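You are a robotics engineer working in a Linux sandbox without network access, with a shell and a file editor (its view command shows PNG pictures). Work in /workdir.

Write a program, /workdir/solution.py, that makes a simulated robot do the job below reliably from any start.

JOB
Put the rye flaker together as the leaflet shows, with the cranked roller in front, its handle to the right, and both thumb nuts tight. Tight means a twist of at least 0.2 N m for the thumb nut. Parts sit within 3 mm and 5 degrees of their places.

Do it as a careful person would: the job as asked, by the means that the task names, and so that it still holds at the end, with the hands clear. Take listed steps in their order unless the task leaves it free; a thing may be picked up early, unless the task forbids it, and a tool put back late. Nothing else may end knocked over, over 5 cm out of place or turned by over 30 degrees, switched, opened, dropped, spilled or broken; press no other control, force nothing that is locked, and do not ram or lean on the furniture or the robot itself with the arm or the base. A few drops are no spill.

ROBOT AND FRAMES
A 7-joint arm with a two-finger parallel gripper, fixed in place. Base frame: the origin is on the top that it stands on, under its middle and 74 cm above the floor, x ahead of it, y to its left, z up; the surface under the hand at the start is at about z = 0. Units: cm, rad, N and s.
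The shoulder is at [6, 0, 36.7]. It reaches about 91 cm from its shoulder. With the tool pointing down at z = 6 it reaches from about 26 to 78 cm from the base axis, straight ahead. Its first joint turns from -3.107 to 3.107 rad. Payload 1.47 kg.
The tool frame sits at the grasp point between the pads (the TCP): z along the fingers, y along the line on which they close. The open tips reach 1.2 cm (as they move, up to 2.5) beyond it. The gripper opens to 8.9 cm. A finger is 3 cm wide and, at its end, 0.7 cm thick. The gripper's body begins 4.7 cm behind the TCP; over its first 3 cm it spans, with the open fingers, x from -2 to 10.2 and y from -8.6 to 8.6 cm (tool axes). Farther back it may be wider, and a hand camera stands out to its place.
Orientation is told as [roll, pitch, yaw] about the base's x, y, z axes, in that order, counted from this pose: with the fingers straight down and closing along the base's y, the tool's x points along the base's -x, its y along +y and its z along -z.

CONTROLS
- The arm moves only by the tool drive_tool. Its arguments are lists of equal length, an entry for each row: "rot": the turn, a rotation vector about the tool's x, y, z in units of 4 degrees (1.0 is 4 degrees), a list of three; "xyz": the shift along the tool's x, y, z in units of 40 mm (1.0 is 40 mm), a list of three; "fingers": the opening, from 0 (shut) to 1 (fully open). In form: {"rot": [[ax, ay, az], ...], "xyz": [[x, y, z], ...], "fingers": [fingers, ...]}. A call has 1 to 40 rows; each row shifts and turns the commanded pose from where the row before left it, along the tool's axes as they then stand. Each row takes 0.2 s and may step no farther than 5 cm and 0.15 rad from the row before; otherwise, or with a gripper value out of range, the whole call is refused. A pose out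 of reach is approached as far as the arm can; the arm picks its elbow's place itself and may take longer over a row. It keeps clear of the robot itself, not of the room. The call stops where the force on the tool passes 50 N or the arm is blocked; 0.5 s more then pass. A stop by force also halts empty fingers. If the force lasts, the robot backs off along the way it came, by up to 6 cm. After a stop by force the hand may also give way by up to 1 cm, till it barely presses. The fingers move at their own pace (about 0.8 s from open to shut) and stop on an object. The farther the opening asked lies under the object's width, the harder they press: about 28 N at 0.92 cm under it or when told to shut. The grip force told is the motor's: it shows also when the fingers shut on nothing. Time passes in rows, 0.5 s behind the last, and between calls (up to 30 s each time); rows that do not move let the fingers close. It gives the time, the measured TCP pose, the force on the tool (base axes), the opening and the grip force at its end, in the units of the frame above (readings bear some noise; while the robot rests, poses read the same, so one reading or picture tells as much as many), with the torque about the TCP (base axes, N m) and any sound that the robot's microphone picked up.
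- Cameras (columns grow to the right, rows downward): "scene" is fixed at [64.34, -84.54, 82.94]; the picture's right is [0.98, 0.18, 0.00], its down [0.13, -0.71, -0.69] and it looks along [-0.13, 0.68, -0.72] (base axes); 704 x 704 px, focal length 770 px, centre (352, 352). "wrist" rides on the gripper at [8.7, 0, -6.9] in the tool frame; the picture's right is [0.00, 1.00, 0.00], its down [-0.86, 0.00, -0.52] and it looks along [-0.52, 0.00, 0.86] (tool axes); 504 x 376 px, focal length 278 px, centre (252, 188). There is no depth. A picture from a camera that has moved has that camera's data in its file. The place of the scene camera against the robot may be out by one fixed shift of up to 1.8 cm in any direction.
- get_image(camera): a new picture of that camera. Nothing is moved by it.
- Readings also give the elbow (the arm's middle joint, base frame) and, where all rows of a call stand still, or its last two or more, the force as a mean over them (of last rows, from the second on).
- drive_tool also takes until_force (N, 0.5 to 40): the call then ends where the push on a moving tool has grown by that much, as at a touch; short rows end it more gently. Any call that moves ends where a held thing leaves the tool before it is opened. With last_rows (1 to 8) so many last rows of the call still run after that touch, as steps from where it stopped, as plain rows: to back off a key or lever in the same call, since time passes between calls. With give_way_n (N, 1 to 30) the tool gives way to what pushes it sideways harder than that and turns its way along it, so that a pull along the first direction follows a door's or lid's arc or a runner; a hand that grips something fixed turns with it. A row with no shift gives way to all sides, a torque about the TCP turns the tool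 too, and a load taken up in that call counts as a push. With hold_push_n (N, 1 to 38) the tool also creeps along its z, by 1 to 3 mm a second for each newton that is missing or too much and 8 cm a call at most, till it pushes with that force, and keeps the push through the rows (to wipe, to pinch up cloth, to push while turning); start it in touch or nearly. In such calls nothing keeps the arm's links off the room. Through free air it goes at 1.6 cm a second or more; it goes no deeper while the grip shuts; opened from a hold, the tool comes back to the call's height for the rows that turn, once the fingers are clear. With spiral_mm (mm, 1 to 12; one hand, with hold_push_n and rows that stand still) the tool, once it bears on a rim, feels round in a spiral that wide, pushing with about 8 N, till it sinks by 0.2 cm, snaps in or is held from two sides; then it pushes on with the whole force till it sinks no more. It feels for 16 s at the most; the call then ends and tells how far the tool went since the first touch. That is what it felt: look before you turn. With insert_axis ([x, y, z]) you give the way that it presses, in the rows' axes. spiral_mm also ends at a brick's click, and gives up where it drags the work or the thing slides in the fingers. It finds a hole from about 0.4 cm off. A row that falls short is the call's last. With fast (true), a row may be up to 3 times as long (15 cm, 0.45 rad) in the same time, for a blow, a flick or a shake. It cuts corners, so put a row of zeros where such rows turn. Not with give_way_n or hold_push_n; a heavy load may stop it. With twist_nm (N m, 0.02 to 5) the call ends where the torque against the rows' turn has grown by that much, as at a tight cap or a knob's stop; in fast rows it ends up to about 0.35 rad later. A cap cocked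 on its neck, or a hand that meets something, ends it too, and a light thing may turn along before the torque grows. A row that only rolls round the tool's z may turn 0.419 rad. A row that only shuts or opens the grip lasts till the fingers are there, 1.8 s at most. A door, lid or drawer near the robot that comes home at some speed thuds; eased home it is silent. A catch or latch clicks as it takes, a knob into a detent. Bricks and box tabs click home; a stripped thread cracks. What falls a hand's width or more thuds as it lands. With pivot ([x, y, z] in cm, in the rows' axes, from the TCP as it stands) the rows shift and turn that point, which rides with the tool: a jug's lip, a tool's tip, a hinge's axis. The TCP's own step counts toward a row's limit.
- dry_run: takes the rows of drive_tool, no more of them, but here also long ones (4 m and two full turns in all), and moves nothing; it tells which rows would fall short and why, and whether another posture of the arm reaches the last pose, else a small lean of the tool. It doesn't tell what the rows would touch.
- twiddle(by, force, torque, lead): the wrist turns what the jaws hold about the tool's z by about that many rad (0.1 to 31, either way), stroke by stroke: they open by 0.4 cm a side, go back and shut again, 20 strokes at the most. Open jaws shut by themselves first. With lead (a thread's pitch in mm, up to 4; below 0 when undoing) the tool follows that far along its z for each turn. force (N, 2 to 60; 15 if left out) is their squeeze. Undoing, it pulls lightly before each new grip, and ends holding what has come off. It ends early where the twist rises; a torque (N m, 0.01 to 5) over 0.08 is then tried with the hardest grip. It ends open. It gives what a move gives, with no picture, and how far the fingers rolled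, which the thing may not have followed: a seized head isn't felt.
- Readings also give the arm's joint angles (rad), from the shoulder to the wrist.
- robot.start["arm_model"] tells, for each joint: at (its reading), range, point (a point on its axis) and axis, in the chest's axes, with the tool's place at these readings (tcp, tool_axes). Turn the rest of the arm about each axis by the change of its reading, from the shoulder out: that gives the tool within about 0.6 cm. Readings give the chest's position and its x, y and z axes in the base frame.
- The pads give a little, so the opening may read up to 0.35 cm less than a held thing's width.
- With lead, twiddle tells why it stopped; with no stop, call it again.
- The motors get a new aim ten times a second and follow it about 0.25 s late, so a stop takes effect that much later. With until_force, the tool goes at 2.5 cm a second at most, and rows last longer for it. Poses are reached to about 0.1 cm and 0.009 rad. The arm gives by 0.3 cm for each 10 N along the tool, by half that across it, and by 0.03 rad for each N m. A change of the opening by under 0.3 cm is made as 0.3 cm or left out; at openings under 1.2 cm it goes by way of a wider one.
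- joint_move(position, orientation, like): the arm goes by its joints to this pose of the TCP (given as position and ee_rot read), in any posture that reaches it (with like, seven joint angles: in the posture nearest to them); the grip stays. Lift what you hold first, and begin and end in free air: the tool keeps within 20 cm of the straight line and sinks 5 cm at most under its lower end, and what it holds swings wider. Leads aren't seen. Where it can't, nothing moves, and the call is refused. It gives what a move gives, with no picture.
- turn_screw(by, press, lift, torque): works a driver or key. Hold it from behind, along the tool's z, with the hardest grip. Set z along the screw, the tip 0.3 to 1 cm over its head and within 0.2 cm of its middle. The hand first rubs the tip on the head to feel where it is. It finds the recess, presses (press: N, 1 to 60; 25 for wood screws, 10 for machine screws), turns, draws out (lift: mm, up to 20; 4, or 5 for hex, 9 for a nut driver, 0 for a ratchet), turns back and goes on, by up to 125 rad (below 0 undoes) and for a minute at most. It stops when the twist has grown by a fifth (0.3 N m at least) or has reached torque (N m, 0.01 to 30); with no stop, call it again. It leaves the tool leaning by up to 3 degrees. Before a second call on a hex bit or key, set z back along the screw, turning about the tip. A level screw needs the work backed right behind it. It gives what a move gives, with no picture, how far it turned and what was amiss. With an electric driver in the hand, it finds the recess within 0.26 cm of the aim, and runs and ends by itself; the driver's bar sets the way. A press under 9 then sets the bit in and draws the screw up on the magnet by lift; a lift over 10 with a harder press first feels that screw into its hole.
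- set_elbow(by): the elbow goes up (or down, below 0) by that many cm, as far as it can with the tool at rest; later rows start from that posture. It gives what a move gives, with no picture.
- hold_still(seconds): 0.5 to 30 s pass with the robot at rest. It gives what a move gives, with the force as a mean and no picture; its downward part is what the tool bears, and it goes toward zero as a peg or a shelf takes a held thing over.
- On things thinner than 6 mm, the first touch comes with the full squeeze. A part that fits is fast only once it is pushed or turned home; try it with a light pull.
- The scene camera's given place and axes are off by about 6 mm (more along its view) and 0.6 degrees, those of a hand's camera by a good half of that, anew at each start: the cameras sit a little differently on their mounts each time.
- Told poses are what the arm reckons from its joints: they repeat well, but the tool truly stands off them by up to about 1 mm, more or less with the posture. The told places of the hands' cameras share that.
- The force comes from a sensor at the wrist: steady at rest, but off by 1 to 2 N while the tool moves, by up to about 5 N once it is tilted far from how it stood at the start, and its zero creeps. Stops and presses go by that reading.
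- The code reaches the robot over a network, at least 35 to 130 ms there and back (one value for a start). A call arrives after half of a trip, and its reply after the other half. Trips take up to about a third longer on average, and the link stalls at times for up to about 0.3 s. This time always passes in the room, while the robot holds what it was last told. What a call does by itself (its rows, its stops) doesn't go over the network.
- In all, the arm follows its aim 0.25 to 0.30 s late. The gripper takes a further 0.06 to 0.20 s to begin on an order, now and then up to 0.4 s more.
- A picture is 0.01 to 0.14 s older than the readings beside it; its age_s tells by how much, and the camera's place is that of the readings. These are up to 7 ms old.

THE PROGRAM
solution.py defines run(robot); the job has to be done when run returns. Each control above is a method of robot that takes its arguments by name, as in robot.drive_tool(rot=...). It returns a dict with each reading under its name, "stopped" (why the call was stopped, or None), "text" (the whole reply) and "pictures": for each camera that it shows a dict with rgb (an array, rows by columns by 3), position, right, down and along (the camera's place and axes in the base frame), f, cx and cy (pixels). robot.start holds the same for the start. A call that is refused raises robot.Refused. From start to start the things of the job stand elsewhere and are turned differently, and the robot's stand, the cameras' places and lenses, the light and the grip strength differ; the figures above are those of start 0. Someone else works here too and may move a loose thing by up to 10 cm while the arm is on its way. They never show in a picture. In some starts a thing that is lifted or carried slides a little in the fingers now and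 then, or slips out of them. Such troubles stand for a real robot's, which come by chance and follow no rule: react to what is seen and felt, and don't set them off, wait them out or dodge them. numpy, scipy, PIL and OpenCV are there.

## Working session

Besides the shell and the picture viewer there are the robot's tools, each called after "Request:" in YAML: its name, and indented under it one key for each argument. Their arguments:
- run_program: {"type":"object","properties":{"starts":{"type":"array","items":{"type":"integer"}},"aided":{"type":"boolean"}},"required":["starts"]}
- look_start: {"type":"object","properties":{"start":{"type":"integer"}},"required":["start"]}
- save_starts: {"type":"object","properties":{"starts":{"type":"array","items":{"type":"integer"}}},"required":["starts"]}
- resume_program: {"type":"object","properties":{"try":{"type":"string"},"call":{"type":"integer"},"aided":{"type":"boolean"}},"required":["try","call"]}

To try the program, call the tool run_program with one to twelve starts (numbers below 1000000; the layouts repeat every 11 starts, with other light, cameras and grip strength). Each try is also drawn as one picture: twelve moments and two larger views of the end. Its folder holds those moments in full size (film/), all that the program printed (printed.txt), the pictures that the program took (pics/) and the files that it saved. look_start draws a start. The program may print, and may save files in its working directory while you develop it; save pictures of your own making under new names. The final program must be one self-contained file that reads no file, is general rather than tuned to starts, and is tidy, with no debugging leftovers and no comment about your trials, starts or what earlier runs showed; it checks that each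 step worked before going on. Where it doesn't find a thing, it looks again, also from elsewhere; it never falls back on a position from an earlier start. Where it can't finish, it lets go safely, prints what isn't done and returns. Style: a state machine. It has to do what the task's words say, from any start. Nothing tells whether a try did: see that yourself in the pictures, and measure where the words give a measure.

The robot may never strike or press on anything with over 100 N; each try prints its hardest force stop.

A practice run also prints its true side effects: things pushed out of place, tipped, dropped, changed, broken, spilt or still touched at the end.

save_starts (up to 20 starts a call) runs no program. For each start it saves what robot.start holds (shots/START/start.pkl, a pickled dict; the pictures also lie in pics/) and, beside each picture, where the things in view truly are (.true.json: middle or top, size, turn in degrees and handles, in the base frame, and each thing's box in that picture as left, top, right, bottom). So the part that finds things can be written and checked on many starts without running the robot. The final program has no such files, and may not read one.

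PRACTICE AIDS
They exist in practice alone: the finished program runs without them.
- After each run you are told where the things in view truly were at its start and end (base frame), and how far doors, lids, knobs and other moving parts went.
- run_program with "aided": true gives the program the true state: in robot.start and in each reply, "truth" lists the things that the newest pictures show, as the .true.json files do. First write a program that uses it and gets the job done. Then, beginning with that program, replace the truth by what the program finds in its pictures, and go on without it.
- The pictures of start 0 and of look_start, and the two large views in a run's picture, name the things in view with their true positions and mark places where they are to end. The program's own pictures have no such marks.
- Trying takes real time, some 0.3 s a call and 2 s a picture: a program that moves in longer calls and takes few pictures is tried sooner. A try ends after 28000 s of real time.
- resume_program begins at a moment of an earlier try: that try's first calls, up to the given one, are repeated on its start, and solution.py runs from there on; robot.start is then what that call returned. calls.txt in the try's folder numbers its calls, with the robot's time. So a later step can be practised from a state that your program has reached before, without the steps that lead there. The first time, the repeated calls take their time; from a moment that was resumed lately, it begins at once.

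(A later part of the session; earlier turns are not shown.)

```bash
cd /workdir && for s in 10 1 8; do echo "-- $s"; grep -E "^!! (plan|drop|take)|>>>" runs/031_start$s/log.txt | cut -c1-130; done; ls runs/031_start10
```

```text
-- 10
!! plan [('bearing', 1), ('panel', 2), ('nut', 1), ('cranked roller', 2), ('nut', 2)]
>>> trouble: the bearing is no longer before the fingers
!! drop bearing share 0.00 [65.31 32.15 13.49] from frame [-32.99   3.49  13.5 ]
>>> trouble: the bearing has left the fingers
!! take bearing w 7.9 cost 4.7 topples False propped False park True
!! take bearing w 1.6 cost 0.0 topples False propped False park False
!! drop cranked roller share 0.05 [27.96 -2.3  22.61] from frame [ 15.07 -12.98  22.65]
>>> trouble: the cranked roller has left the fingers
!! take cranked roller w 3.0 cost 0.3 topples False propped False park False
!! drop cranked roller share 0.00 [28.34 11.87 17.65] from frame [  2.45 -19.4   17.67]
>>> trouble: the cranked roller has left the fingers
!! take cranked roller w 3.0 cost 0.3 topples False propped False park False
!! drop panel share 0.98 [42.56  7.45 24.65] from frame [-0.43 -4.79 24.69]
>>> trouble: the panel has left the fingers
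!! take panel w 0.4 cost 1.1 topples False propped True park True
!! drop panel share 0.00 [43.2   8.   26.69] from frame [-1.22 -4.5  26.74]
>>> trouble: the panel has left the fingers
!! take panel w 0.4 cost 1.1 topples False propped True park True
!! take panel w 0.4 cost 0.0 topples False propped False park False
!! drop nut share 0.00 [34.09 -2.84 18.03] from frame [12.61 -7.32 18.09]
>>> trouble: the nut has left the fingers
!! take nut w 2.6 cost 0.5 topples False propped False park True
!! drop nut share 0.39 [ 34.23 -10.34  13.34] from frame [19.15 -3.62 13.4 ]
>>> trouble: the nut has left the fingers
!! take nut w 2.6 cost 0.0 topples False propped False park True
!! take nut w 2.6 cost 2.4 topples False propped False park True
!! take nut w 2.6 cost 0.0 topples False propped False park False
!! drop nut share 0.59 [40.75  9.91 19.06] from frame [-1.84 -7.52 19.11]
>>> trouble: the nut has left the fingers
!! take nut w 2.5 cost 3.6 topples False propped False park True
!! take nut w 2.6 cost 2.7 topples False propped False park True
>>> trouble: no free way
>>> trouble: no free way
>>> trouble: no free way
!! take nut w 2.6 cost 0.0 topples False propped False park False
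>>> all dropped parts seated
-- 1
!! plan [('catcher', 2), ('plain roller', 1), ('hopper', 2), ('panel', 1), ('keeper', 1)]
>>> trouble: the catcher is no longer before the fingers
>>> trouble: the catcher is not where it was
!! take catcher w 5.6 cost 0.4 topples False propped False park True
!! drop catcher share 0.00 [ 72.08 -20.67  13.05] from frame [ -4.15 -28.16  12.89]
>>> trouble: the catcher has left the fingers
!! take catcher w 5.6 cost 0.7 topples False propped False park False
!! drop catcher share 0.00 [ 75.51 -23.81  13.28] from frame [ -7.08 -31.77  13.11]
>>> trouble: the catcher has left the fingers
!! take catcher w 5.6 cost 0.4 topples False propped False park True
!! take catcher w 5.6 cost 0.2 topples False propped False park False
!! drop plain roller share 0.23 [ 27.83 -32.49  17.45] from frame [-18.49  15.27  17.41]
>>> trouble: the plain roller has left the fingers
!! take plain roller w 3.0 cost 0.3 topples False propped False park False
!! drop keeper share 0.00 [ 52.98 -37.7   13.39] from frame [-22.24 -10.1   13.28]
>>> trouble: the keeper has left the fingers
!! take keeper w 1.6 cost 0.0 topples False propped False park False
!! drop panel share 0.81 [ 43.84 -17.66  23.3 ] from frame [-2.76  0.15 23.23]
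>>> trouble: the panel has left the fingers
!! take panel w 5.6 cost 4.5 topples False propped True park True
!! take panel w 5.6 cost 1.0 topples False propped False park True
!! take panel w 7.9 cost 5.1 topples False propped False park True
!! take panel w 0.4 cost 0.0 topples False propped False park False
!! drop hopper share 0.97 [ 42.93 -16.26  24.28] from frame [-1.43  1.15 24.2 ]
>>> trouble: the hopper has left the fingers
!! take hopper w 5.5 cost 2.4 topples False propped True park True
!! drop hopper share 0.00 [ 32.15 -25.71  31.64] from frame [-11.51  11.33  31.57]
>>> trouble: the hopper has left the fingers
!! take hopper w 5.5 cost 0.0 topples False propped False park False
>>> all dropped parts seated
-- 8
!! plan [('nut', 2), ('panel', 1), ('bearing', 1), ('panel', 1), ('hopper', 1)]
>>> trouble: the catcher has left the fingers
!! take catcher w 5.6 cost 0.2 topples False propped True park False
!! drop bearing share 0.00 [ 50.67 -12.    13.51] from frame [-13.54 -20.78  13.46]
>>> trouble: the bearing has left the fingers
!! take bearing w 1.6 cost 0.0 topples False propped False park False
>>> trouble: the bearing has left the fingers
!! take bearing w 1.6 cost 0.0 topples False propped False park False
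>>> trouble: the cranked roller has left the fingers
!! drop panel share 0.86 [ 44.5  -32.18  23.59] from frame [-2.51 -2.79 23.54]
>>> trouble: the panel has left the fingers
!! take panel w 7.9 cost 2.4 topples False propped True park True
!! take panel w 7.9 cost 4.4 topples False propped False park True
>>> trouble: the panel has left the fingers
!! take panel w 7.9 cost 4.4 topples False propped False park True
!! take panel w 0.4 cost 0.0 topples False propped False park False
!! drop panel share 0.00 [ 61.41 -43.06  16.18] from frame [-16.23  11.92  16.12]
>>> trouble: the panel has left the fingers
>>> trouble: the nut has left the fingers
!! take nut w 2.6 cost 0.0 topples False propped False park False
!! drop nut share 0.78 [ 36.54 -38.92  19.29] from frame [ 6.9   1.75 19.26]
>>> trouble: the nut has left the fingers
!! take nut w 2.5 cost 3.3 topples False propped False park True
!! drop nut share 0.88 [  7.82 -46.47  13.76] from frame [36.6   1.71 13.73]
>>> trouble: the nut has left the fingers
!! take nut w 2.6 cost 0.0 topples False propped False park True
!! take nut w 2.6 cost 2.4 topples False propped False park True
!! take nut w 2.6 cost 0.0 topples False propped False park False
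!! drop hopper share 0.00 [ -2.31 -36.33  17.05] from frame [ 43.8  -10.67  17.04]
>>> trouble: the hopper has left the fingers
!! take hopper w 5.5 cost 0.0 topples False propped False park False
>>> all dropped parts seated
calls.txt
film
film.png
log.txt
pics
printed.txt
shots.pkl
solution.py
start.pkl
```

```bash
cd /workdir && ls && wc -l src/*.py && awk 'length>120' src/*.py | head; cat build.py; cat w/t9.py | head -60
```

```text
build.py
pics
runs
shots
solution.py
src
start0
w
    21 src/a_head.py
   196 src/b_geom.py
   279 src/c_parts.py
   497 src/d_vision.py
   207 src/e_arm.py
   122 src/f_world.py
   465 src/g_plan.py
   173 src/h_hand.py
   212 src/i_eyes.py
   334 src/j_job.py
  2506 total
import sys,glob
src=''.join(open(f).read() for f in sorted(glob.glob('/workdir/src/[a-z]_*.py')))
for extra in sys.argv[1:]: src+='\n'+open(extra).read()
open('/workdir/solution.py','w').write(src)
compile(src,'solution.py','exec')
exec(open('/workdir/w/L.py').read())
def layout(s):
    sh=load('007_start%d/'%s); tr=truths(sh); J=Joints(start(s)); W=World(J); P=Planner(W)
    for p in sh:
        if p['tag']!='scene0': W.add_table(View(p))
    W.things=[Thing(k,T) for k,T in tr]; W.square_walls(); F=W.one('frame'); W.unknown=8.5
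    for t in W.things:
        if 'roller' in t.kind: t.carrier=W.one('rest')
        if t.kind=='panel': t.carrier=W.one('holder')
    return J,W,P,F
def go(P,now,goal,width,load):
    q=P.joints.solve(now)
    if q is None: q=P.joints.solve(now,P.joints.solve(shifted(now,-3*UP)))
    if q is None: print('NOQ',end=' '); return goal
    r=P.route(now,q,goal,width,load)
    if r is None:
        J=P.joints; b=(J.bearing(goal[:3,3])+J.bearing(now[:3,3]))/2; M=tool_pose(J.shoulder+placed(spin(2,b),(44,0,0)),b+PI)
        r1=P.route(now,q,M,width,load); r2=P.route(M,J.solve(M),goal,width,load)
        print('detour' if r1 and r2 else 'NOROUTE[%s %s lifts %d %d]'%(bool(r1),bool(r2),len(P.lifts(now,q,width,load)),len(P.lifts(goal,J.solve(goal),width,load))),end=' ')
    elif len(r[0])>2 or len(r[2])>2: print('bend%d,%d'%(len(r[0]),len(r[2])),end=' ')
    return goal
def do(P,W,F,step,now):
    t0=time.time()
    for rep in range(7):
        r=P.move_for(step)
        if not r:
            t=max(W.loose(step.kind),key=lambda p:p.fallen); w=None if t.carrier else P.dragging(t)
            if not w: break
            print('(DRAG %s)'%w[1][:2],end=' '); go(P,now,backed(w[0],APPROACH),0.0,None); now=backed(shifted(w[0],w[1]),APPROACH); t.T=shifted(t.T,w[1]); continue
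        t,g,park=r; go(P,now,backed(g.tool(t.T),APPROACH),g.opening,None); now=shifted(g.tool(t.T),LIFT*UP); t.carrier=None
        if not park: break
        print('(park %s p%.0f w%.1f)'%(t.kind[:4],np.degrees(np.arccos(min(1,-now[2,2]))),g.width),end=' ')
        T,c=P.parking(t,t.T,g,P.seating(t,step) if t.kind==step.kind else ()); go(P,now,g.tool(shifted(T,5*UP)),g.width,(t,g)); t.T,t.carrier=T,c; now=shifted(g.tool(T),7*UP)
    if r and not r[2]:
        c,path=P.way_in(t,P.ways_in(t,step),g); go(P,now,g.tool(F.T@path[0]),g.width,(t,g)); now=shifted(g.tool(F.T@path[-1]),7*UP)
        print('%s p%.0f w%.1f %s%.0fs |'%(step.kind[:4],np.degrees(np.arccos(min(1,-now[2,2]))),g.width,'y%.1f,%.1f '%(path[1][1,3],path[2][1,3]) if step.kind=='catcher' else '',time.time()-t0),end=' ',flush=True)
    else: t=W.loose(step.kind)[0]; print('%s FAIL %.0fs |'%(step.kind,time.time()-t0),end=' ',flush=True)
    t.T=F.T@pose(step.seat); t.carrier=F; W.seated[step]=t
    return now
if sys.argv[0].endswith('t9.py'):
  for s in map(int,sys.argv[1:]):
    J,W,P,F=layout(s); print('\n',s,end=' '); now=tool_pose(F.at+30*UP,J.bearing(F.at)+PI)
    for step in STEPS: now=do(P,W,F,step,now)
```

```bash
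cd /workdir && (python3 w/t9.py 0 1 2 3 4 5 > w/r1.txt 2>&1 &) ; python3 w/t9.py 6 7 8 9 10 > w/r2.txt 2>&1; sleep 30; cat w/r1.txt w/r2.txt | cut -c1-420
```

```text
 0 (park catc p38 w5.6) bend2,3 bend3,2 catc p0 w5.6 y-11.9,-6.0 20s | bear p0 w1.6 1s | bear p20 w1.6 2s | cran p0 w4.0 1s | plai p0 w3.0 1s | keep p10 w1.6 1s | keep p0 w1.6 1s | pane p0 w0.4 1s | pane p0 w0.4 1s | plat p0 w3.9 1s | nut p0 w2.6 1s | nut p0 w2.6 1s | (park hopp p38 w0.1) hopp p0 w5.5 4s | 
 1 (park catc p20 w5.6) detour detour catc p0 w5.6 y-11.9,-6.0 16s | bear p0 w1.6 1s | bear p0 w1.6 1s | (park keep p0 w1.6) cran p0 w4.0 7s | plai p0 w3.0 1s | keep p0 w1.6 1s | keep p0 w1.6 1s | pane p0 w0.4 1s | pane p0 w0.4 1s | bend3,2 plat p10 w5.3 2s | nut p0 w2.6 1s | nut p0 w2.6 1s | hopp p20 w5.5 1s | 
 2 catc p0 w5.6 y-6.0,-6.0 6s | bear p0 w1.6 1s | bear p0 w1.6 1s | cran p0 w4.0 1s | plai p0 w3.0 1s | keep p0 w1.6 1s | keep p0 w1.6 1s | pane p0 w0.4 1s | pane p0 w0.4 1s | bend4,2 plat p20 w3.9 1s | nut p0 w2.6 1s | nut p0 w2.6 1s | hopp p0 w5.5 0s | 
 3 catc p10 w5.6 y-11.9,-5.0 4s | bear p0 w1.6 1s | bear p0 w1.6 1s | cran p0 w4.0 1s | plai p0 w3.0 1s | keep p0 w1.6 1s | keep p20 w1.6 1s | pane p0 w0.4 1s | pane p0 w0.4 1s | plat p20 w3.9 1s | nut p0 w2.6 1s | nut p0 w2.6 1s | hopp p20 w5.5 1s | 
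 4 catc p20 w5.6 y-7.7,-5.0 4s | bear p0 w1.6 1s | bear p0 w1.6 1s | cran p0 w4.0 1s | plai p0 w3.0 1s | keep p0 w1.6 1s | (park keep p30 w7.9) keep p0 w1.6 3s | pane p0 w0.4 1s | pane p0 w0.4 1s | plat p20 w3.9 2s | nut p0 w2.6 2s | nut p0 w2.6 1s | hopp p20 w5.5 1s | 
 5 (park catc p30 w5.6) catc p0 w5.6 y-7.7,-6.0 18s | bear p0 w1.6 1s | (park bear p10 w7.9) bear p0 w1.6 3s | (park nut p0 w2.6) cran p0 w4.0 6s | plai p0 w3.0 1s | keep p0 w1.6 1s | keep p0 w1.6 1s | pane p0 w0.4 1s | pane p0 w0.4 1s | plat p0 w3.9 1s | nut p0 w2.6 1s | nut p0 w2.6 1s | hopp p0 w5.5 0s | 
 6 (park catc p0 w5.6) catc p0 w5.6 y-9.5,-6.0 20s | bear p0 w1.6 1s | bear p10 w1.6 1s | cran p0 w4.0 2s | plai p0 w3.0 1s | keep p10 w1.6 1s | keep p0 w1.6 1s | pane p0 w0.4 1s | pane p0 w0.4 1s | bend3,2 plat p20 w3.9 2s | nut p0 w2.6 1s | nut p0 w2.6 1s | hopp p0 w5.5 0s | 
 7 (park catc p20 w5.6) catc p0 w5.6 y-11.9,-6.0 18s | bear p0 w1.6 2s | (park bear p30 w1.6) bear p0 w1.6 7s | (park nut p10 w2.6) cran p0 w4.0 7s | plai p0 w3.0 1s | keep p0 w1.6 1s | keep p10 w1.6 1s | pane p10 w0.4 1s | pane p20 w0.4 1s | plat p0 w3.9 1s | nut p0 w2.6 1s | nut p0 w2.6 1s | hopp p0 w5.5 1s | 
 8 (park catc p30 w2.2) bend3,3 catc p0 w5.6 y-11.9,-6.0 14s | bear p0 w1.6 1s | bear p0 w1.6 1s | (park nut p10 w2.6) cran p0 w4.0 7s | plai p0 w3.0 1s | keep p0 w1.6 1s | keep p0 w1.6 1s | pane p0 w0.4 1s | pane p0 w0.4 1s | bend3,2 plat p20 w3.9 2s | nut p0 w2.6 1s | nut p0 w2.6 1s | hopp p0 w5.5 1s | 
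 9 catc p0 w5.6 y-11.9,-6.0 5s | bear p0 w1.6 1s | bear p0 w1.6 1s | cran p0 w3.0 1s | plai p10 w3.0 1s | keep p0 w1.6 1s | keep p20 w1.6 1s | pane p0 w0.4 1s | pane p0 w0.4 1s | plat p0 w3.9 1s | nut p0 w2.6 1s | (park nut p10 w2.6) nut p0 w2.6 6s | (park hopp p30 w0.1) hopp p0 w5.5 4s | 
 10 (park catc p10 w5.6) detour catc p0 w5.6 y-11.9,-6.0 17s | bear p0 w1.6 1s | bear p0 w1.6 1s | bend6,2 cran p20 w3.0 2s | plai p10 w3.0 1s | keep p0 w1.6 1s | keep p0 w1.6 1s | pane p0 w0.4 1s | pane p0 w0.4 1s | plat p0 w3.9 1s | nut p0 w2.6 1s | bend1,3 bend4,2 nut p0 w2.6 1s | hopp p0 w5.5 1s | 
```

```bash
cd /workdir && cat src/j_job.py src/i_eyes.py
```

```text
# ---------------------------------------------------------------- the job

MOST_TRIES = 40  # plans and troubles in one step


class Job:
    """The state machine. Each state is a method that returns the next state; a Trouble leads to `recover`."""

    def __init__(self, robot):
        self.robot, self.hand = robot, Hand(robot)
        self.arm, self.world, self.planner = self.hand.arm, self.hand.world, self.hand.planner
        self.eyes = Eyes(self.hand)
        self.step = self.thing = self.grip = self.path = None
        self.parking = False  # the thing in hand is only to be set down elsewhere
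        self.fallen = set()  # the kinds of which a part may have fallen
        self.tries = collections.Counter()

    def run(self):
        state = self.rise
        while state:
            try:
                state = state()
            except Exception as trouble:  # whatever it is, the part in hand must not be left hanging
                print("trouble:", trouble)
                state = None if state == self.give_up else self.recover

    @property
    def frame(self):
        return self.world.one("frame")

    def seat(self, height=0.0):
        """The pose of the part that far over its seat."""
        return shifted(self.frame.T @ self.path[-1], height * UP)

    # ------------------------------------------------------------ getting to know the table

    def rise(self):
        """See where the table is, and bring the hand over it."""
        self.world.add_table(View(self.robot.start["pictures"]["scene"]))
        self.hand.climb()
        return self.survey

    def survey(self):
        """Look over the table for the leaflet and the frame."""
        eyes, world = self.eyes, self.world
        self.tries[None] += 4
        eyes.scan()
        if eyes.views and not world.one("leaflet"):
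            eyes.spot_leaflet()
        if not world.one("leaflet"):
            raise Trouble("the leaflet was not found")
        world.unknown = 11.0
        T, score = eyes.search("frame", world.cells(), [np.eye(4)], eyes.views)
        if score < DOUBTFUL:
            raise Trouble("the frame was not found")
        world.things.append(Thing("frame", T))
        return self.calibrate

    def calibrate(self):
        """See the frame from all sides; that tells how the camera sits on the hand."""
        eyes, frame, leaflet, views = self.eyes, self.frame, self.world.one("leaflet"), []
        for turn in (-2.4, -0.8, 0.8, 2.4):
            views += self.hand.look_at(frame.at + 7 * UP, 22.0, turns=(turn, 0.8 * turn, 1.15 * turn), pitches=(0, 0.2))
        eyes.views += views
        if len(views) < 3 or not eyes.calibrate(frame, views):
            self.world.forget(frame)
            raise Trouble("the frame does not look as it should")
        leaflet.T = eyes.fit_leaflet([leaflet.T])[0]
        return self.find

    def find(self):
        """Look for the missing parts: where one was lost, then all over the table, then lying in any way."""
        eyes, world, lost = self.eyes, self.world, self.hand.lost
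        world.unknown, self.hand.lost = 11.0, None
        if lost is not None:
            eyes.look_round(lost, 36.0, (0, -1.6, 1.6))
        eyes.spot_parts(world.cells() if lost is None else world.cells(lost, 25.0), self.fallen)
        for scan in range(3):
            if world.missing():
                eyes.scan()
                eyes.spot_parts(world.cells(), self.fallen | set(world.missing() if scan else ()))
        world.unknown, eyes.views = 8.5, []
        if world.missing():
            print("not found:", ", ".join(world.missing()))
        return self.choose

    # ------------------------------------------------------------ taking a part

    def choose(self):
        """Take up the leaflet's next step."""
        self.step = next((step for step in STEPS if step not in self.world.seated), None)
        if self.step is None:
            return self.inspect
        return self.plan if self.world.loose(self.step.kind) else self.give_up

    def plan(self):
        """Choose a part and a grip; a part may first have to go to a better place."""
        self.tries[self.step] += 1
        if self.hand.lost is not None:
            return self.find
        if self.tries[self.step] > MOST_TRIES:
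            return self.give_up
        self.thing = self.world.loose(self.step.kind)[0]
        if self.thing.kind == "catcher" and self.thing.carrier:
            return self.push
        move = self.planner.move_for(self.step)
        if move is None:
            return self.drag
        self.thing, self.grip, self.parking = move
        return self.reach

    def drag(self):
        """Draw a part that can't be gripped where it lies into the open, under the shut fingers."""
        arm, hand = self.arm, self.hand
        thing = self.thing = max(self.world.loose(self.step.kind), key=lambda part: part.fallen)
        way = None if thing.carrier else self.planner.dragging(thing)
        if way is None:
            print(f"no way to bring the {thing.kind} to its seat")
            return self.give_up
        tool, by = way
        self.tries[self.step] += 3
        self.fallen.add(thing.kind)
        arm.grip(0.0)
        hand.travel(backed(tool, APPROACH))
        if not hand.feel(backed(tool, 1.5), 5.0, 2.5) and hand.feel(backed(tool, -0.5), 4.0, 1.0):
            hand.line(shifted(arm.aim, -0.25 * UP))
            hand.feel(shifted(arm.aim, by), 20.0, 2.5)
        hand.lose(thing, arm.tool[:3, 3])
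        hand.line(backed(arm.aim, APPROACH), speed=10.0)
        return self.plan

    def reach(self):
        """Go over the part and look at it once more: it or a neighbour may have been moved."""
        thing, grip, before = self.thing, self.grip, self.thing.T
        self.arm.grip(grip.opening)
        self.hand.travel(backed(grip.tool(before), APPROACH))
        view = self.hand.look()
        if not self.eyes.measure(thing, view):
            self.hand.lose(thing if thing.carrier in (None, self.frame) else thing.carrier, thing.middle)
            raise Trouble(f"the {thing.kind} is not where it was")
        far, angle = gap(before, thing.T)
        if self.eyes.notice_changes(view, [thing, thing.carrier]) or far > 1.5 or angle > 0.3:
            return self.plan
        return self.take if np.isfinite(self.planner.pick_cost(thing, thing.T, grip)) else self.plan

    def take(self):
        """Come down round the part, grip it and lift it clear."""
        hand, thing = self.hand, self.thing
        tool = self.grip.tool(thing.T)
        hand.line(backed(tool, 5.5))
        if hand.feel(backed(tool, 4.0), 5.0, 2.5) or not self.eyes.still_there(thing, hand.look()):
            raise Trouble(f"the {thing.kind} is no longer before the fingers")
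        if hand.feel(tool, 5.0, 2.5) and gap(self.arm.tool, tool)[0] > 0.2:
            raise Trouble(f"the fingers met something on the way to the {thing.kind}")
        guided = thing.carrier is self.frame
        hand.close_on(thing, self.grip)
        if not guided:
            hand.line(shifted(tool, LIFT * UP), speed=8.0)
        elif hand.feel(shifted(tool, (self.step.entry + 0.6) * UP), 10.0, 2.5):
            return self.screw if thing.kind == "nut" else self.insert
        return self.park if self.parking else self.carry

    def park(self):
        """Set the part down on a free place, or in its rest or holder."""
        hand, thing, grip = self.hand, self.thing, self.grip
        seating = self.planner.seating(thing, self.step) if thing.kind == self.step.kind else ()
        parking = functools.partial(self.planner.parking, thing, thing.T, grip)
        place, grip.place = parking(seating) or grip.place or parking(()), None
        if place is None:
            raise Trouble(f"no place to set the {thing.kind} down")
        T, carrier = place
        hand.travel(grip.tool(shifted(T, 5 * UP)))
        hand.unloaded = self.arm.rest()
        view = hand.look()
        with contextlib.suppress(Trouble):  # a part that hangs askew is set down all the same
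            hand.follow_slide(view)
        if carrier:
            slot = inverse(carrier.T) @ T
            self.eyes.measure(carrier, view)
            T = carrier.T @ slot
        hand.bring(shifted(T, LIFT * UP), speed=8.0, settle=1)
        hand.lead(T, 0.5 if carrier else 1.2)
        hand.let_go(T @ inverse(roll_of(thing.kind, T)) if carrier else T, carrier)  # a crank swings down
        if grip.topples:
            self.fallen.add(thing.kind)
            hand.lose(thing, thing.middle)
        return self.plan

    # ------------------------------------------------------------ seating it

    def carry(self):
        """Bring the part over its seat."""
        planner, thing = self.planner, self.thing
        self.path = planner.way_in(thing, planner.ways_in(thing, self.step), self.grip)[1]
        if self.path is None:
            return self.park
        self.hand.travel(self.grip.tool(self.frame.T @ self.path[0]))
        return self.align

    def align(self):
        """Measure the part and the frame in one picture, from high up and again just over the guides."""
        hand = self.hand
        hand.unloaded = self.arm.rest()
        for height in (1.1, 0.7):
            view = hand.look()
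            slid = hand.follow_slide(view)
            if not self.eyes.measure_frame(view):
                if not self.eyes.measure(self.frame, view):
                    raise Trouble("the frame is not where it was")
                return self.back_out
            if slid and self.planner.way_in(self.thing, [(0, self.path)], self.grip)[1] is None:
                return self.back_out
            hand.bring(shifted(self.frame.T @ self.path[1], (self.step.entry + height) * UP), speed=8.0, settle=2)
        return {"catcher": self.slide, "nut": self.screw}.get(self.step.kind, self.insert)

    def insert(self):
        self.hand.lead(self.seat(), min(1.3, self.step.entry - 0.5))
        self.hand.let_go(self.seat(), self.frame)
        return self.check

    def slide(self):
        """Lower the catcher before its rails and slide it in as far as the hand can go."""
        hand, start = self.hand, self.frame.T @ self.path[1]
        hand.lead(shifted(start, -0.1 * UP), 0.6)
        hand.line(shifted(self.arm.aim, 0.15 * UP))
        hand.lead(self.seat(), 0.3, self.frame.T[:3, 1], beyond=0.0)
        hand.let_go(self.seat(-0.1), self.frame)
        return self.push

    def push(self):
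        """Push the catcher home."""
        hand, catcher = self.hand, self.thing
        way = self.planner.shove(placed(inverse(self.frame.T), catcher.at)[1], [catcher], 0.2)
        if way is None:
            raise Trouble("no room to push the catcher")
        opening, (above, start, end, away) = way
        self.arm.grip(opening)
        hand.travel(above)
        if hand.feel(start, 5.0, 2.5):
            raise Trouble("the fingers met something before the catcher")
        self.tries["push"] += 1
        hand.feel(end, min(3.0 + 2 * self.tries["push"], 20.0), 2.0)
        hand.line(away, speed=10.0, settle=1)
        return self.check

    def screw(self):
        """Put the nut on its stud, run it down, and turn it till it has borne the tight twist twice in a row."""
        hand, arm, tight = self.hand, self.arm, []
        hand.lead(self.seat(THREAD_START), 0.55)
        for _ in range(2):
            if hand.left_to(self.seat(), -UP) > 0.15:
                arm.run_down()
        arm.grip(self.grip.loose + 0.3)
        while tight[-2:] != [True, True] and len(tight) < 12:
            tight.append(arm.stroke(self.seat(0.45 + tip_reach(self.grip.width))[:3, 3], self.grip.loose + 0.3))
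        hand.gripped = 0.0
        hand.let_go(self.seat(), self.frame)
        if not all(tight[-2:]):
            raise Trouble("the nut does not come tight")
        return self.check

    def check(self):
        """See that the part sits in its seat."""
        view = self.hand.look()
        self.eyes.measure_frame(view)
        if not self.eyes.in_seat(self.thing, self.step, [view]):
            raise Trouble(f"the {self.thing.kind} does not sit in its seat")
        self.world.seated[self.step] = self.thing
        return self.choose

    # ------------------------------------------------------------ troubles and the end

    def recover(self):
        """Get clear of whatever went wrong, and go on from what is known now."""
        arm, hand = self.arm, self.hand
        self.tries[self.step] += 2
        if self.tries[self.step] > MOST_TRIES:
            return self.give_up
        if self.step is None:
            return self.find if self.frame else self.rise
        self.planner.snags.append(arm.aim)
        if hand.load:
            return self.back_out
        if self.thing not in self.world.things and self.thing.carrier in (None, self.frame):
            self.fallen.add(self.thing.kind)
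        arm.grip(max(arm.opening, arm.width, self.grip.loose))
        if arm.aim[2, 3] < STUD_TOP + 4:
            arm.feel(backed(arm.aim, APPROACH), 10.0)
        if sum(gap(arm.aim, T)[0] < 1 for T in self.planner.snags) > 2:
            hand.climb()
        return self.plan

    def back_out(self):
        """Draw the held part out of its guides; try again once, and after that grip it anew."""
        arm, frame = self.arm, self.frame
        self.tries[self.step] += 1
        rise = STUD_TOP + 1.5 - self.planner.lowest(arm.aim, arm.width, self.hand.load)
        if np.linalg.norm((arm.aim[:3, 3] - frame.at)[:2]) > 18:
            rise = LIFT
        self.hand.feel(shifted(arm.aim, max(rise, 0.5) * UP), 20.0, 2.5)
        return self.park if self.parking or self.tries[self.step] % 6 < 3 else self.carry

    def inspect(self):
        """Look at the whole flaker from two sides, with the hand well clear."""
        eyes, world = self.eyes, self.world
        eyes.look_round(self.frame.at + 10 * UP, 30.0, (-1.2, 1.2))
        views, eyes.views = eyes.views, []
        for step, thing in list(world.seated.items()):
            shown = sum(len(visible_edges(thing.shape, thing.T, view, world.shapes([thing]))[0]) for view in views)
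            if shown > 100 and not eyes.in_seat(thing, step, views):
                del world.seated[step]
                return self.choose
        print("the flaker is together")
        return None

    def give_up(self):
        """Set down what is held, go clear and tell what is left."""
        arm, hand = self.arm, self.hand
        try:
            if hand.load:
                self.park()
        except (Trouble, self.robot.Refused):
            if hand.load:
                arm.feel(shifted(arm.aim, -arm.aim[2, 3] * UP), 4.0)
                arm.grip(self.grip.loose)
        arm.feel(shifted(arm.aim, APPROACH * UP), 10.0)
        print("not done:", ", ".join(step.kind for step in STEPS if step not in self.world.seated))
        return None


def run(robot):
    Job(robot).run()


# ---------------------------------------------------------------- finding and measuring

# Rings of pictures round the arm: radius, spacing and offset. The later ones fill the gaps of the first.
SCANS = (((30, 0.7, 0.0), (66, 0.42, 0.0)), ((48, 0.6, 0.3), (80, 0.35, 0.2)), ((20, 0.8, 0.4), (58, 0.4, 0.1)))
SLANTS = (0.1, 0.3, 0.5, 0.7, 0.9)  # pitches of the hand for a look from the side
SEARCH_ORDER = ("plate", "catcher", "hopper", "cranked roller", "plain roller", "bearing", "panel", "keeper", "nut")


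class Eyes:
    """Keeps the world up to date from the hand camera's pictures."""

    def __init__(self, hand):
        self.hand, self.world = hand, hand.world
        self.views = []  # the pictures taken since something was last moved
        self.scans = itertools.cycle(SCANS)

    def scan(self):
        """Take pictures of the whole table from high up."""
        hand, world = self.hand, self.world
        targets = [tuple(placed(spin(2, a), (radius, 0, 0)) + world.joints.shoulder * (1, 1, 0))
                   for radius, spacing, first in next(self.scans) for a in np.arange(first - 2.8, 2.8, spacing)]
        while on_table := [target for target in targets if world.inside_rim(target) > 2]:
            target = min(on_table, key=lambda at: np.linalg.norm(at - hand.arm.tool[:3, 3]))
            targets.remove(target)
            for view in hand.look_at(np.array(target), 46.0):
                self.views.append(view)
                world.add_table(view)

    def look_round(self, at, distance, turns):
        for turn in turns:
            self.views += self.hand.look_at(at, distance, turns=(turn, turn - 0.5, turn + 0.5), pitches=SLANTS)

    def spot_leaflet(self):
        """Its foot covers a wide patch of the table, whose top shows before it and to both sides."""
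        world, tried, starts = self.world, [], []
        under = [(x, y, 0) for x in np.linspace(-18, 18, 9) for y in (3, 7, 11)]
        beside = [(x, -2, 0) for x in np.linspace(-20, 20, 11)] + [(s * 23, y, 0) for s in SIDES for y in (0, 4, 8)]
        cells = world.cells()
        cells = cells[(np.abs(world.covered(cells) - 1) < 0.8) & (np.linalg.norm(cells, axis=1) > 25)]
        for yaw in np.arange(0, 2 * PI, 0.07):
            foot, around = (cells[:, None] + placed(spin(2, yaw), points) for points in (under, beside))
            hidden = (world.covered(foot) > 1.5) & (world.inside_rim(foot) > 0)
            merit = hidden.mean(1) * (world.covered(around) < 1.5).mean(1)
            tried += [(merit[k], yaw, *cells[k, :2]) for k in np.argsort(merit)[-3:]]
        for _, yaw, x, y in sorted(tried, reverse=True):
            T = upright(x, y, yaw)
            if len(starts) < 8 and all(gap(T, U)[0] > 3 or gap(T, U)[1] > 0.15 for U in starts):
                starts.append(T)
        T, _ = self.fit_leaflet(starts)
        T, score = self.fit_leaflet([T @ pose((x, y, 0)) for x in (0, -4, 4) for y in (0, -2.5)])
        if score > DOUBTFUL:
            world.things.append(Thing("leaflet", T))
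            world.square_walls()

    def fit_leaflet(self, starts):
        """The best fit of its lower edges from these poses on; the score counts both edges and colour."""
        shape, outlines = SHAPES["leaflet"], [view.silhouette for view in self.views]
        fits = [fit(shape, fit(shape, T, outlines, slack=5.0)[0], outlines, slack=2.0) for T in starts]
        return best_of((T, np.sqrt(edges * coloured("leaflet", T, self.views, ()))) for T, edges in fits)

    def calibrate(self, frame, views):
        """Fit the camera's mount to pictures of the frame from all sides. False if they don't agree."""
        mount = self.hand.mount
        for start in sorted(itertools.product((0, -0.6, 0.6), repeat=3), key=np.linalg.norm):
            mount[:], T = pose(start), frame.T
            for slack in (0.9, 0.6, 0.3):
                T, score = fit(frame.shape, T, views, slack=slack, calibrate=True)
            if score > 0.7:
                frame.T = T
                return True
        mount[:] = np.eye(4)
        return False

    def search(self, kind, cells, ways, views, but=()):
        return Search(kind, views, self.world.shapes(but)).among(cells, ways)

    def spot(self, kind, cells):
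        """Add an upright thing to the world if the pictures show one; a doubtful one is seen from closer."""
        T, score = self.search(kind, cells, [np.eye(4)], self.views)
        if DOUBTFUL < score < 0.68:
            middle = placed(T, SHAPES[kind].middle)
            self.look_round(middle, 30.0, (-0.9, 0.9))
            T, score = self.search(kind, self.world.cells(middle, 4.0), [np.eye(4)], self.views)
        if score > LIKELY:
            self.world.things.append(Thing(kind, same_way(kind, T, T, self.views, self.world.shapes())))
        return score > LIKELY

    def spot_fallen(self, kind, cells):
        """The same for a part that may lie in any way, on the table or on other things."""
        world, shape, tried = self.world, SHAPES[kind], []
        T, score = self.search(kind, cells, lies(kind), self.views)
        on_table = [placed(T, shape.middle)] if score > DOUBTFUL else []
        for at in itertools.chain(on_table, Hunt(kind, self.views, world.things).places(cells)):
            if all(np.linalg.norm(at - other) > shape.radius for other in tried):
                tried.append(at)
                self.look_round(at, 30.0, (-0.9, 0.9))
                if thing := self.make_out(kind, at):
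                    world.things.append(thing)
                    return True
        return False

    def make_out(self, kind, at):
        """The fallen part that the nearest pictures show at this place, or None."""
        views = sorted(self.views, key=lambda view: np.linalg.norm(view.eye - at) + 99 * ~view.sees(at[None])[0])[:5]
        shape, others = SHAPES[kind], self.world.shapes()
        flat, score = self.search(kind, self.world.cells(at, 4.0), lies(kind), views)
        free, merit = Hunt(kind, views, self.world.things).near(at)
        rival = max(evidence(shape, flat, views, others), 0) if score > LIKELY else 0
        propped = merit > LIKELY and evidence(shape, free, views, others) > 1.2 * rival + 20
        if not propped and score < LIKELY:
            return None
        T = free if propped else flat
        thing = Thing(kind, same_way(kind, T, rim_up(T, views) if kind == "catcher" else T, views, others))
        thing.fallen, thing.propped = True, propped
        return thing

    def spot_riders(self, carrier, fallen):
        """Which of its parts a carrier holds in which slot; one that has fallen may only seem to be there."""
        world = self.world
        search = Search(carrier.kind, self.views, world.shapes([carrier]))
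        T, score = search.likeliest([search.settle(carrier.T, 1.0), search.near(carrier.at, np.eye(4))])
        if score > LIKELY:
            world.move(carrier, closest_turn(carrier.kind, T, carrier.T))
        for kind in CARRIED[carrier.kind][0]:
            others, shifts = world.shapes(), (0, -1, 1, -2, 2, -3, 3) if kind == "panel" else (0,)
            slots = [slot @ pose((x, 0, 0)) for slot in world.free_slots(carrier) for x in shifts]
            slots = [T for T in slots if kind in world.missing() and marked(kind, T, self.views, others)]
            if slots:
                T, score = best_of(fit_in_slot(SHAPES[kind], T, self.views, others) for T in slots)
                if score > (LIKELY if kind in fallen else 0.35) and coloured(kind, T, self.views, others) > 0.4:
                    world.things.append(Thing(kind, T, carrier))

    def spot_parts(self, cells, fallen):
        """Find the missing parts; `fallen` names the kinds that may lie in any way."""
        world = self.world
        for kind, (kinds, _) in CARRIED.items():
            if set(kinds) & set(world.missing()) and (world.one(kind) or self.spot(kind, cells)):
                self.spot_riders(world.one(kind), fallen)
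        for kind in SEARCH_ORDER:
            if kind in fallen or kind not in CARRIER:
                while kind in world.missing() and (self.spot_fallen if kind in fallen else self.spot)(kind, cells):
                    pass

    def measure(self, thing, view):
        """Bring a thing's pose up to date; False if it is not there."""
        world = self.world
        if thing.carrier:
            if not self.measure(thing.carrier, view):
                return False
            thing.T, score = fit_in_slot(thing.shape, thing.T, [view], world.shapes([thing]))
            return score > 0.4 and coloured(thing.kind, thing.T, [view], world.shapes([thing])) > 0.3
        if thing.propped:
            thing.T, _ = fit(thing.shape, thing.T, [view], world.shapes([thing]), 0.4, IN_SEAT, pose(thing.middle))
            return likeness(thing.kind, thing.T, [view], world.shapes([thing])) > DOUBTFUL
        if thing.kind == "frame" and self.measure_frame(view):
            return True
        search = Search(thing.kind, [view], world.shapes([thing]))
        ways = lies(thing.kind) if thing.fallen else [np.eye(4)]
        middle = thing.middle * (1, 1, 0)
        T, score = search.likeliest([search.settle(thing.T, 0.5)] + [search.near(middle, lie) for lie in ways])
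        if score < SURE:
            T, score = best_of([(T, score), self.search(thing.kind, world.cells(middle, 13.0), ways, [view], [thing])])
        if score > LIKELY:
            world.move(thing, same_way(thing.kind, T, thing.T, [view], search.others))
        return score > LIKELY

    def measure_frame(self, view):
        """Refine the frame's pose if the picture shows enough of it; False if it is not there."""
        frame = self.world.one("frame")
        others = self.world.shapes([frame])
        shown = len(visible_edges(frame.shape, frame.T, view, others)[0])
        T, score = fit(frame.shape, frame.T, [view], others, 0.35)
        if shown < 250:
            return shown < 60 or score > 0.3
        if score > 0.45:
            self.world.move(frame, T)
        return score > 0.45

    def still_there(self, thing, view):
        T, score = fit(thing.shape, thing.T, [view], self.world.shapes([thing]), 0.4, IN_SEAT)
        return score > 0.35 and gap(T, thing.T)[0] < 0.5

    def notice_changes(self, view, but):
        """Follow the other things that have been moved out of this picture's places. True if there are any."""
        world, changed = self.world, False
        for thing in [thing for thing in world.things if thing not in but and not thing.carrier]:
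            if view.sees(thing.middle[None])[0] and thing.kind != "leaflet":
                search = Search(thing.kind, [view], world.shapes([thing, *world.riders(thing)]))
                if search.has_gone(thing.T) and not self.still_there(thing, view):
                    changed = True
                    if not self.measure(thing, view) and thing.kind != "frame":
                        self.hand.lose(thing, thing.middle)
        return changed

    def in_seat(self, thing, step, views):
        """Whether a part sits in its seat; if not, it gets the pose in which it is seen, or is lost."""
        frame, others = self.world.one("frame"), self.world.shapes([thing])
        out = -frame.T[:3, 1] if step.kind == "catcher" else UP
        seat = closest_turn(thing.kind, frame.T @ pose(step.seat), thing.T)
        fits = [fit(thing.shape, shifted(seat, far * out), views, others, 0.3, IN_SEAT) for far in (0, 0.6, 1.2, 2, 3)]
        T, score = best_of([(fits[0][0], fits[0][1] + 0.08)] + fits[1:])
        T = same_way(thing.kind, T, seat, views, others)
        far, angle = gap(T, seat)
        if score < 0.4:
            self.hand.lose(thing, seat[:3, 3])
            return False
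        swings = thing.kind in ("cranked roller", "plain roller", "nut")
        seated = far < 0.35 and (angle < 0.07 or swings)
        thing.T = seat if seated else T
        return seated
```

```bash
cd /workdir && cp -r src w/src_before37 && python3 build.py w/dbg.py && cat w/dbg.py
```

```text
import pickle, time, sys
np.set_printoptions(precision=2, suppress=True, linewidth=200)
_LOG = open('log.txt', 'w')
def log(*a): print(*a, file=_LOG, flush=True)
_print = print
def print(*a, **k):
    _print(*a, **k)
    if 'file' not in k: _print('>>>', *a, file=_LOG, flush=True)
_shots = []
class Spy:
    def __init__(s, r): s.r = r; s.start = r.start; s.Refused = r.Refused; s.n = 0; s.job = None
    def __getattr__(s, name):
        def f(**k):
            try: o = getattr(s.r, name)(**k)
            except s.r.Refused as e:
                s.n += 1; log(s.n, name, 'REFUSED', e); raise
            s.n += 1
            if name == 'get_image':
                p = dict(o['pictures'][k['camera']]); j = s.job
                p.update(tag='%d %s' % (s.n, j.state), cam=k['camera'], truth=o.get('truth'), width=j.arm.width, n=s.n, state=j.state, mount=j.hand.mount.copy() if j.step else j.hand.mount,
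                         things=[(t.kind, t.T.copy()) for t in j.world.things], held=j.hand.load and (j.thing.kind, j.grip.hold.copy()), held_index=j.hand.load and j.world.things.index(j.thing))
                _shots.append(p); log(s.n, 'picture', len(_shots) - 1)
            elif 'position' in o:
                opt = {a: b for a, b in k.items() if a not in ('rot', 'xyz', 'fingers', 'position', 'orientation', 'like', 'insert_axis')}
                log(s.n, name[:5], len(k.get('xyz', [])), opt or '', 't', o['time'], np.array(o['position']), 'F', np.array(o['ft_force']), 'w', o['width'], o['grasp_force'],
                    'q', np.round(o['joint angles'], 1) if name in ('joint_move', 'set_elbow') else '', (o['stopped'] or '')[:90], {a: b for a, b in o.items() if a not in KEYS and 'stopped' not in a} or '')
                if name == 'twiddle' or 'spiral_mm' in k: log('   TEXT', o['text'].split('chest axes')[-1].split('\n', 1)[-1].replace('\n', ' | '), o['ft_torque'])
            return o
        return f
KEYS = ('stopped', 'text', 'time', 'position', 'ee_rot', 'ft_force', 'ft_torque', 'width', 'grasp_force', 'joint angles', 'elbow', 'chest position', 'chest axes', 'pictures', 'truth', 'mean force', "joints allow a turn about the tool's z of")
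def _wrap(name):
    f = getattr(Job, name)
    def g(self):
        self.state = name; t0 = time.process_time()
        log('==', name, self.step and self.step.kind, self.thing and self.thing.kind)
        try: return f(self)
        finally:
            if time.process_time() - t0 > 3: log('   cpu', round(time.process_time() - t0, 1))
            if name == 'find': log('   ', ' | '.join('%s %s %d' % (t.kind, t.at[:2], np.degrees(yaw_of(t.T))) for t in self.world.things), 'missing', self.world.missing())
            if name == 'plan' and self.grip: log('    grip tilt %d w %.1f cost %.2f park %s at %s' % (np.degrees(np.arccos(min(1, -self.grip.tool(self.thing.T)[2, 2]))), self.grip.width, self.grip.cost, self.parking, self.thing.at))
            if name == 'calibrate': log('    mount', self.hand.mount[:3, 3], np.degrees(turn_vector(self.hand.mount[:3, :3])))
    setattr(Job, name, g)
for _n in STATES if 'STATES' in globals() else 'rise survey calibrate plan drag reach take park carry align insert slide push screw check recover back_out find inspect give_up'.split():
    if hasattr(Job, _n): _wrap(_n)
_fit = fit
_names = {id(v): k for k, v in SHAPES.items()}
def fit(shape, T, views, others=(), slack=0.6, play=ON_TABLE, about=None, calibrate=False):
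    U, sc = _fit(shape, T, views, others, slack, play, about, calibrate)
    if sys._getframe(1).f_code.co_name not in ('settle', 'spot_riders', '<genexpr>'):
        A = T if about is None else about
        log('    fit', _names.get(id(shape)), 'score %.2f' % sc, 'd', A[:3, :3].T @ (U[:3, 3] - T[:3, 3]), 'r', np.degrees(A[:3, :3].T @ turn_vector(U[:3, :3] @ T[:3, :3].T)))
    return U, sc
_among = Search.among
def among(self, cells, ways):
    T, sc = _among(self, cells, ways); log('    among', self.kind, '%.2f' % sc, T[:3, 3], 'up %.2f' % T[2, 2]); return T, sc
Search.among = among
_measure = Eyes.measure
def measure(self, thing, view):
    T = thing.T; ok = _measure(self, thing, view); log('    measure', thing.kind, ok, thing.at - T[:3, 3], round(np.degrees(gap(T, thing.T)[1]), 1), err(thing)); return ok
Eyes.measure = measure
_in_seat = Eyes.in_seat
def in_seat(self, thing, step, views):
    ok = _in_seat(self, thing, step, views); log('    in_seat', thing.kind, ok, err(thing)); return ok
Eyes.in_seat = in_seat
KIND={'flaker frame':'frame','enamel catcher':'catcher','bronze bearing':'bearing','black keeper':'keeper','green panel':'panel','cranked roller':'cranked roller','plain roller':'plain roller','top plate':'plate','copper hopper':'hopper','thumb nut':'nut','panel holder':'holder','roller rest':'rest','leaflet':'leaflet'}
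def err(thing):
    if not _shots or not _shots[-1]['truth']: return ''
    c = [t for t in _shots[-1]['truth'] if KIND.get(t['name']) == thing.kind]
    if not c: return ''
    mid = placed(thing.T, thing.shape.middle)
    t = min(c, key=lambda t: np.linalg.norm(mid - t['centre']))
    n = TURNS[thing.kind]
    return 'ERR %s %.1f tilt %.1f/%s' % (thing.T[:3, :3].T @ (mid - t['centre']), np.degrees(wrap((yaw_of(thing.T) - np.radians(t['yaw'])) * n) / n), np.degrees(np.arccos(min(1, thing.T[2, 2]))), t['tilt'])
_mh = Hand.follow_slide
def follow_slide(self, view):
    r = _mh(self, view); log('    hold', 'SLID' if r else '', err(self.load[0])); return r
Hand.follow_slide = follow_slide
_mf = Eyes.measure_frame
def measure_frame(self, view):
    r = _mf(self, view); F = self.world.one('frame'); log('    frame', r, F.at, round(np.degrees(yaw_of(F.T)), 2), err(F)); return r
Eyes.measure_frame = measure_frame
def run(robot):
    spy = Spy(robot); job = spy.job = Job(spy); job.state = ''
    try: job.run()
    finally:
        pickle.dump(_shots, open('shots.pkl', 'wb'))
        pickle.dump({k: v for k, v in robot.start.items()}, open('start.pkl', 'wb'))
```

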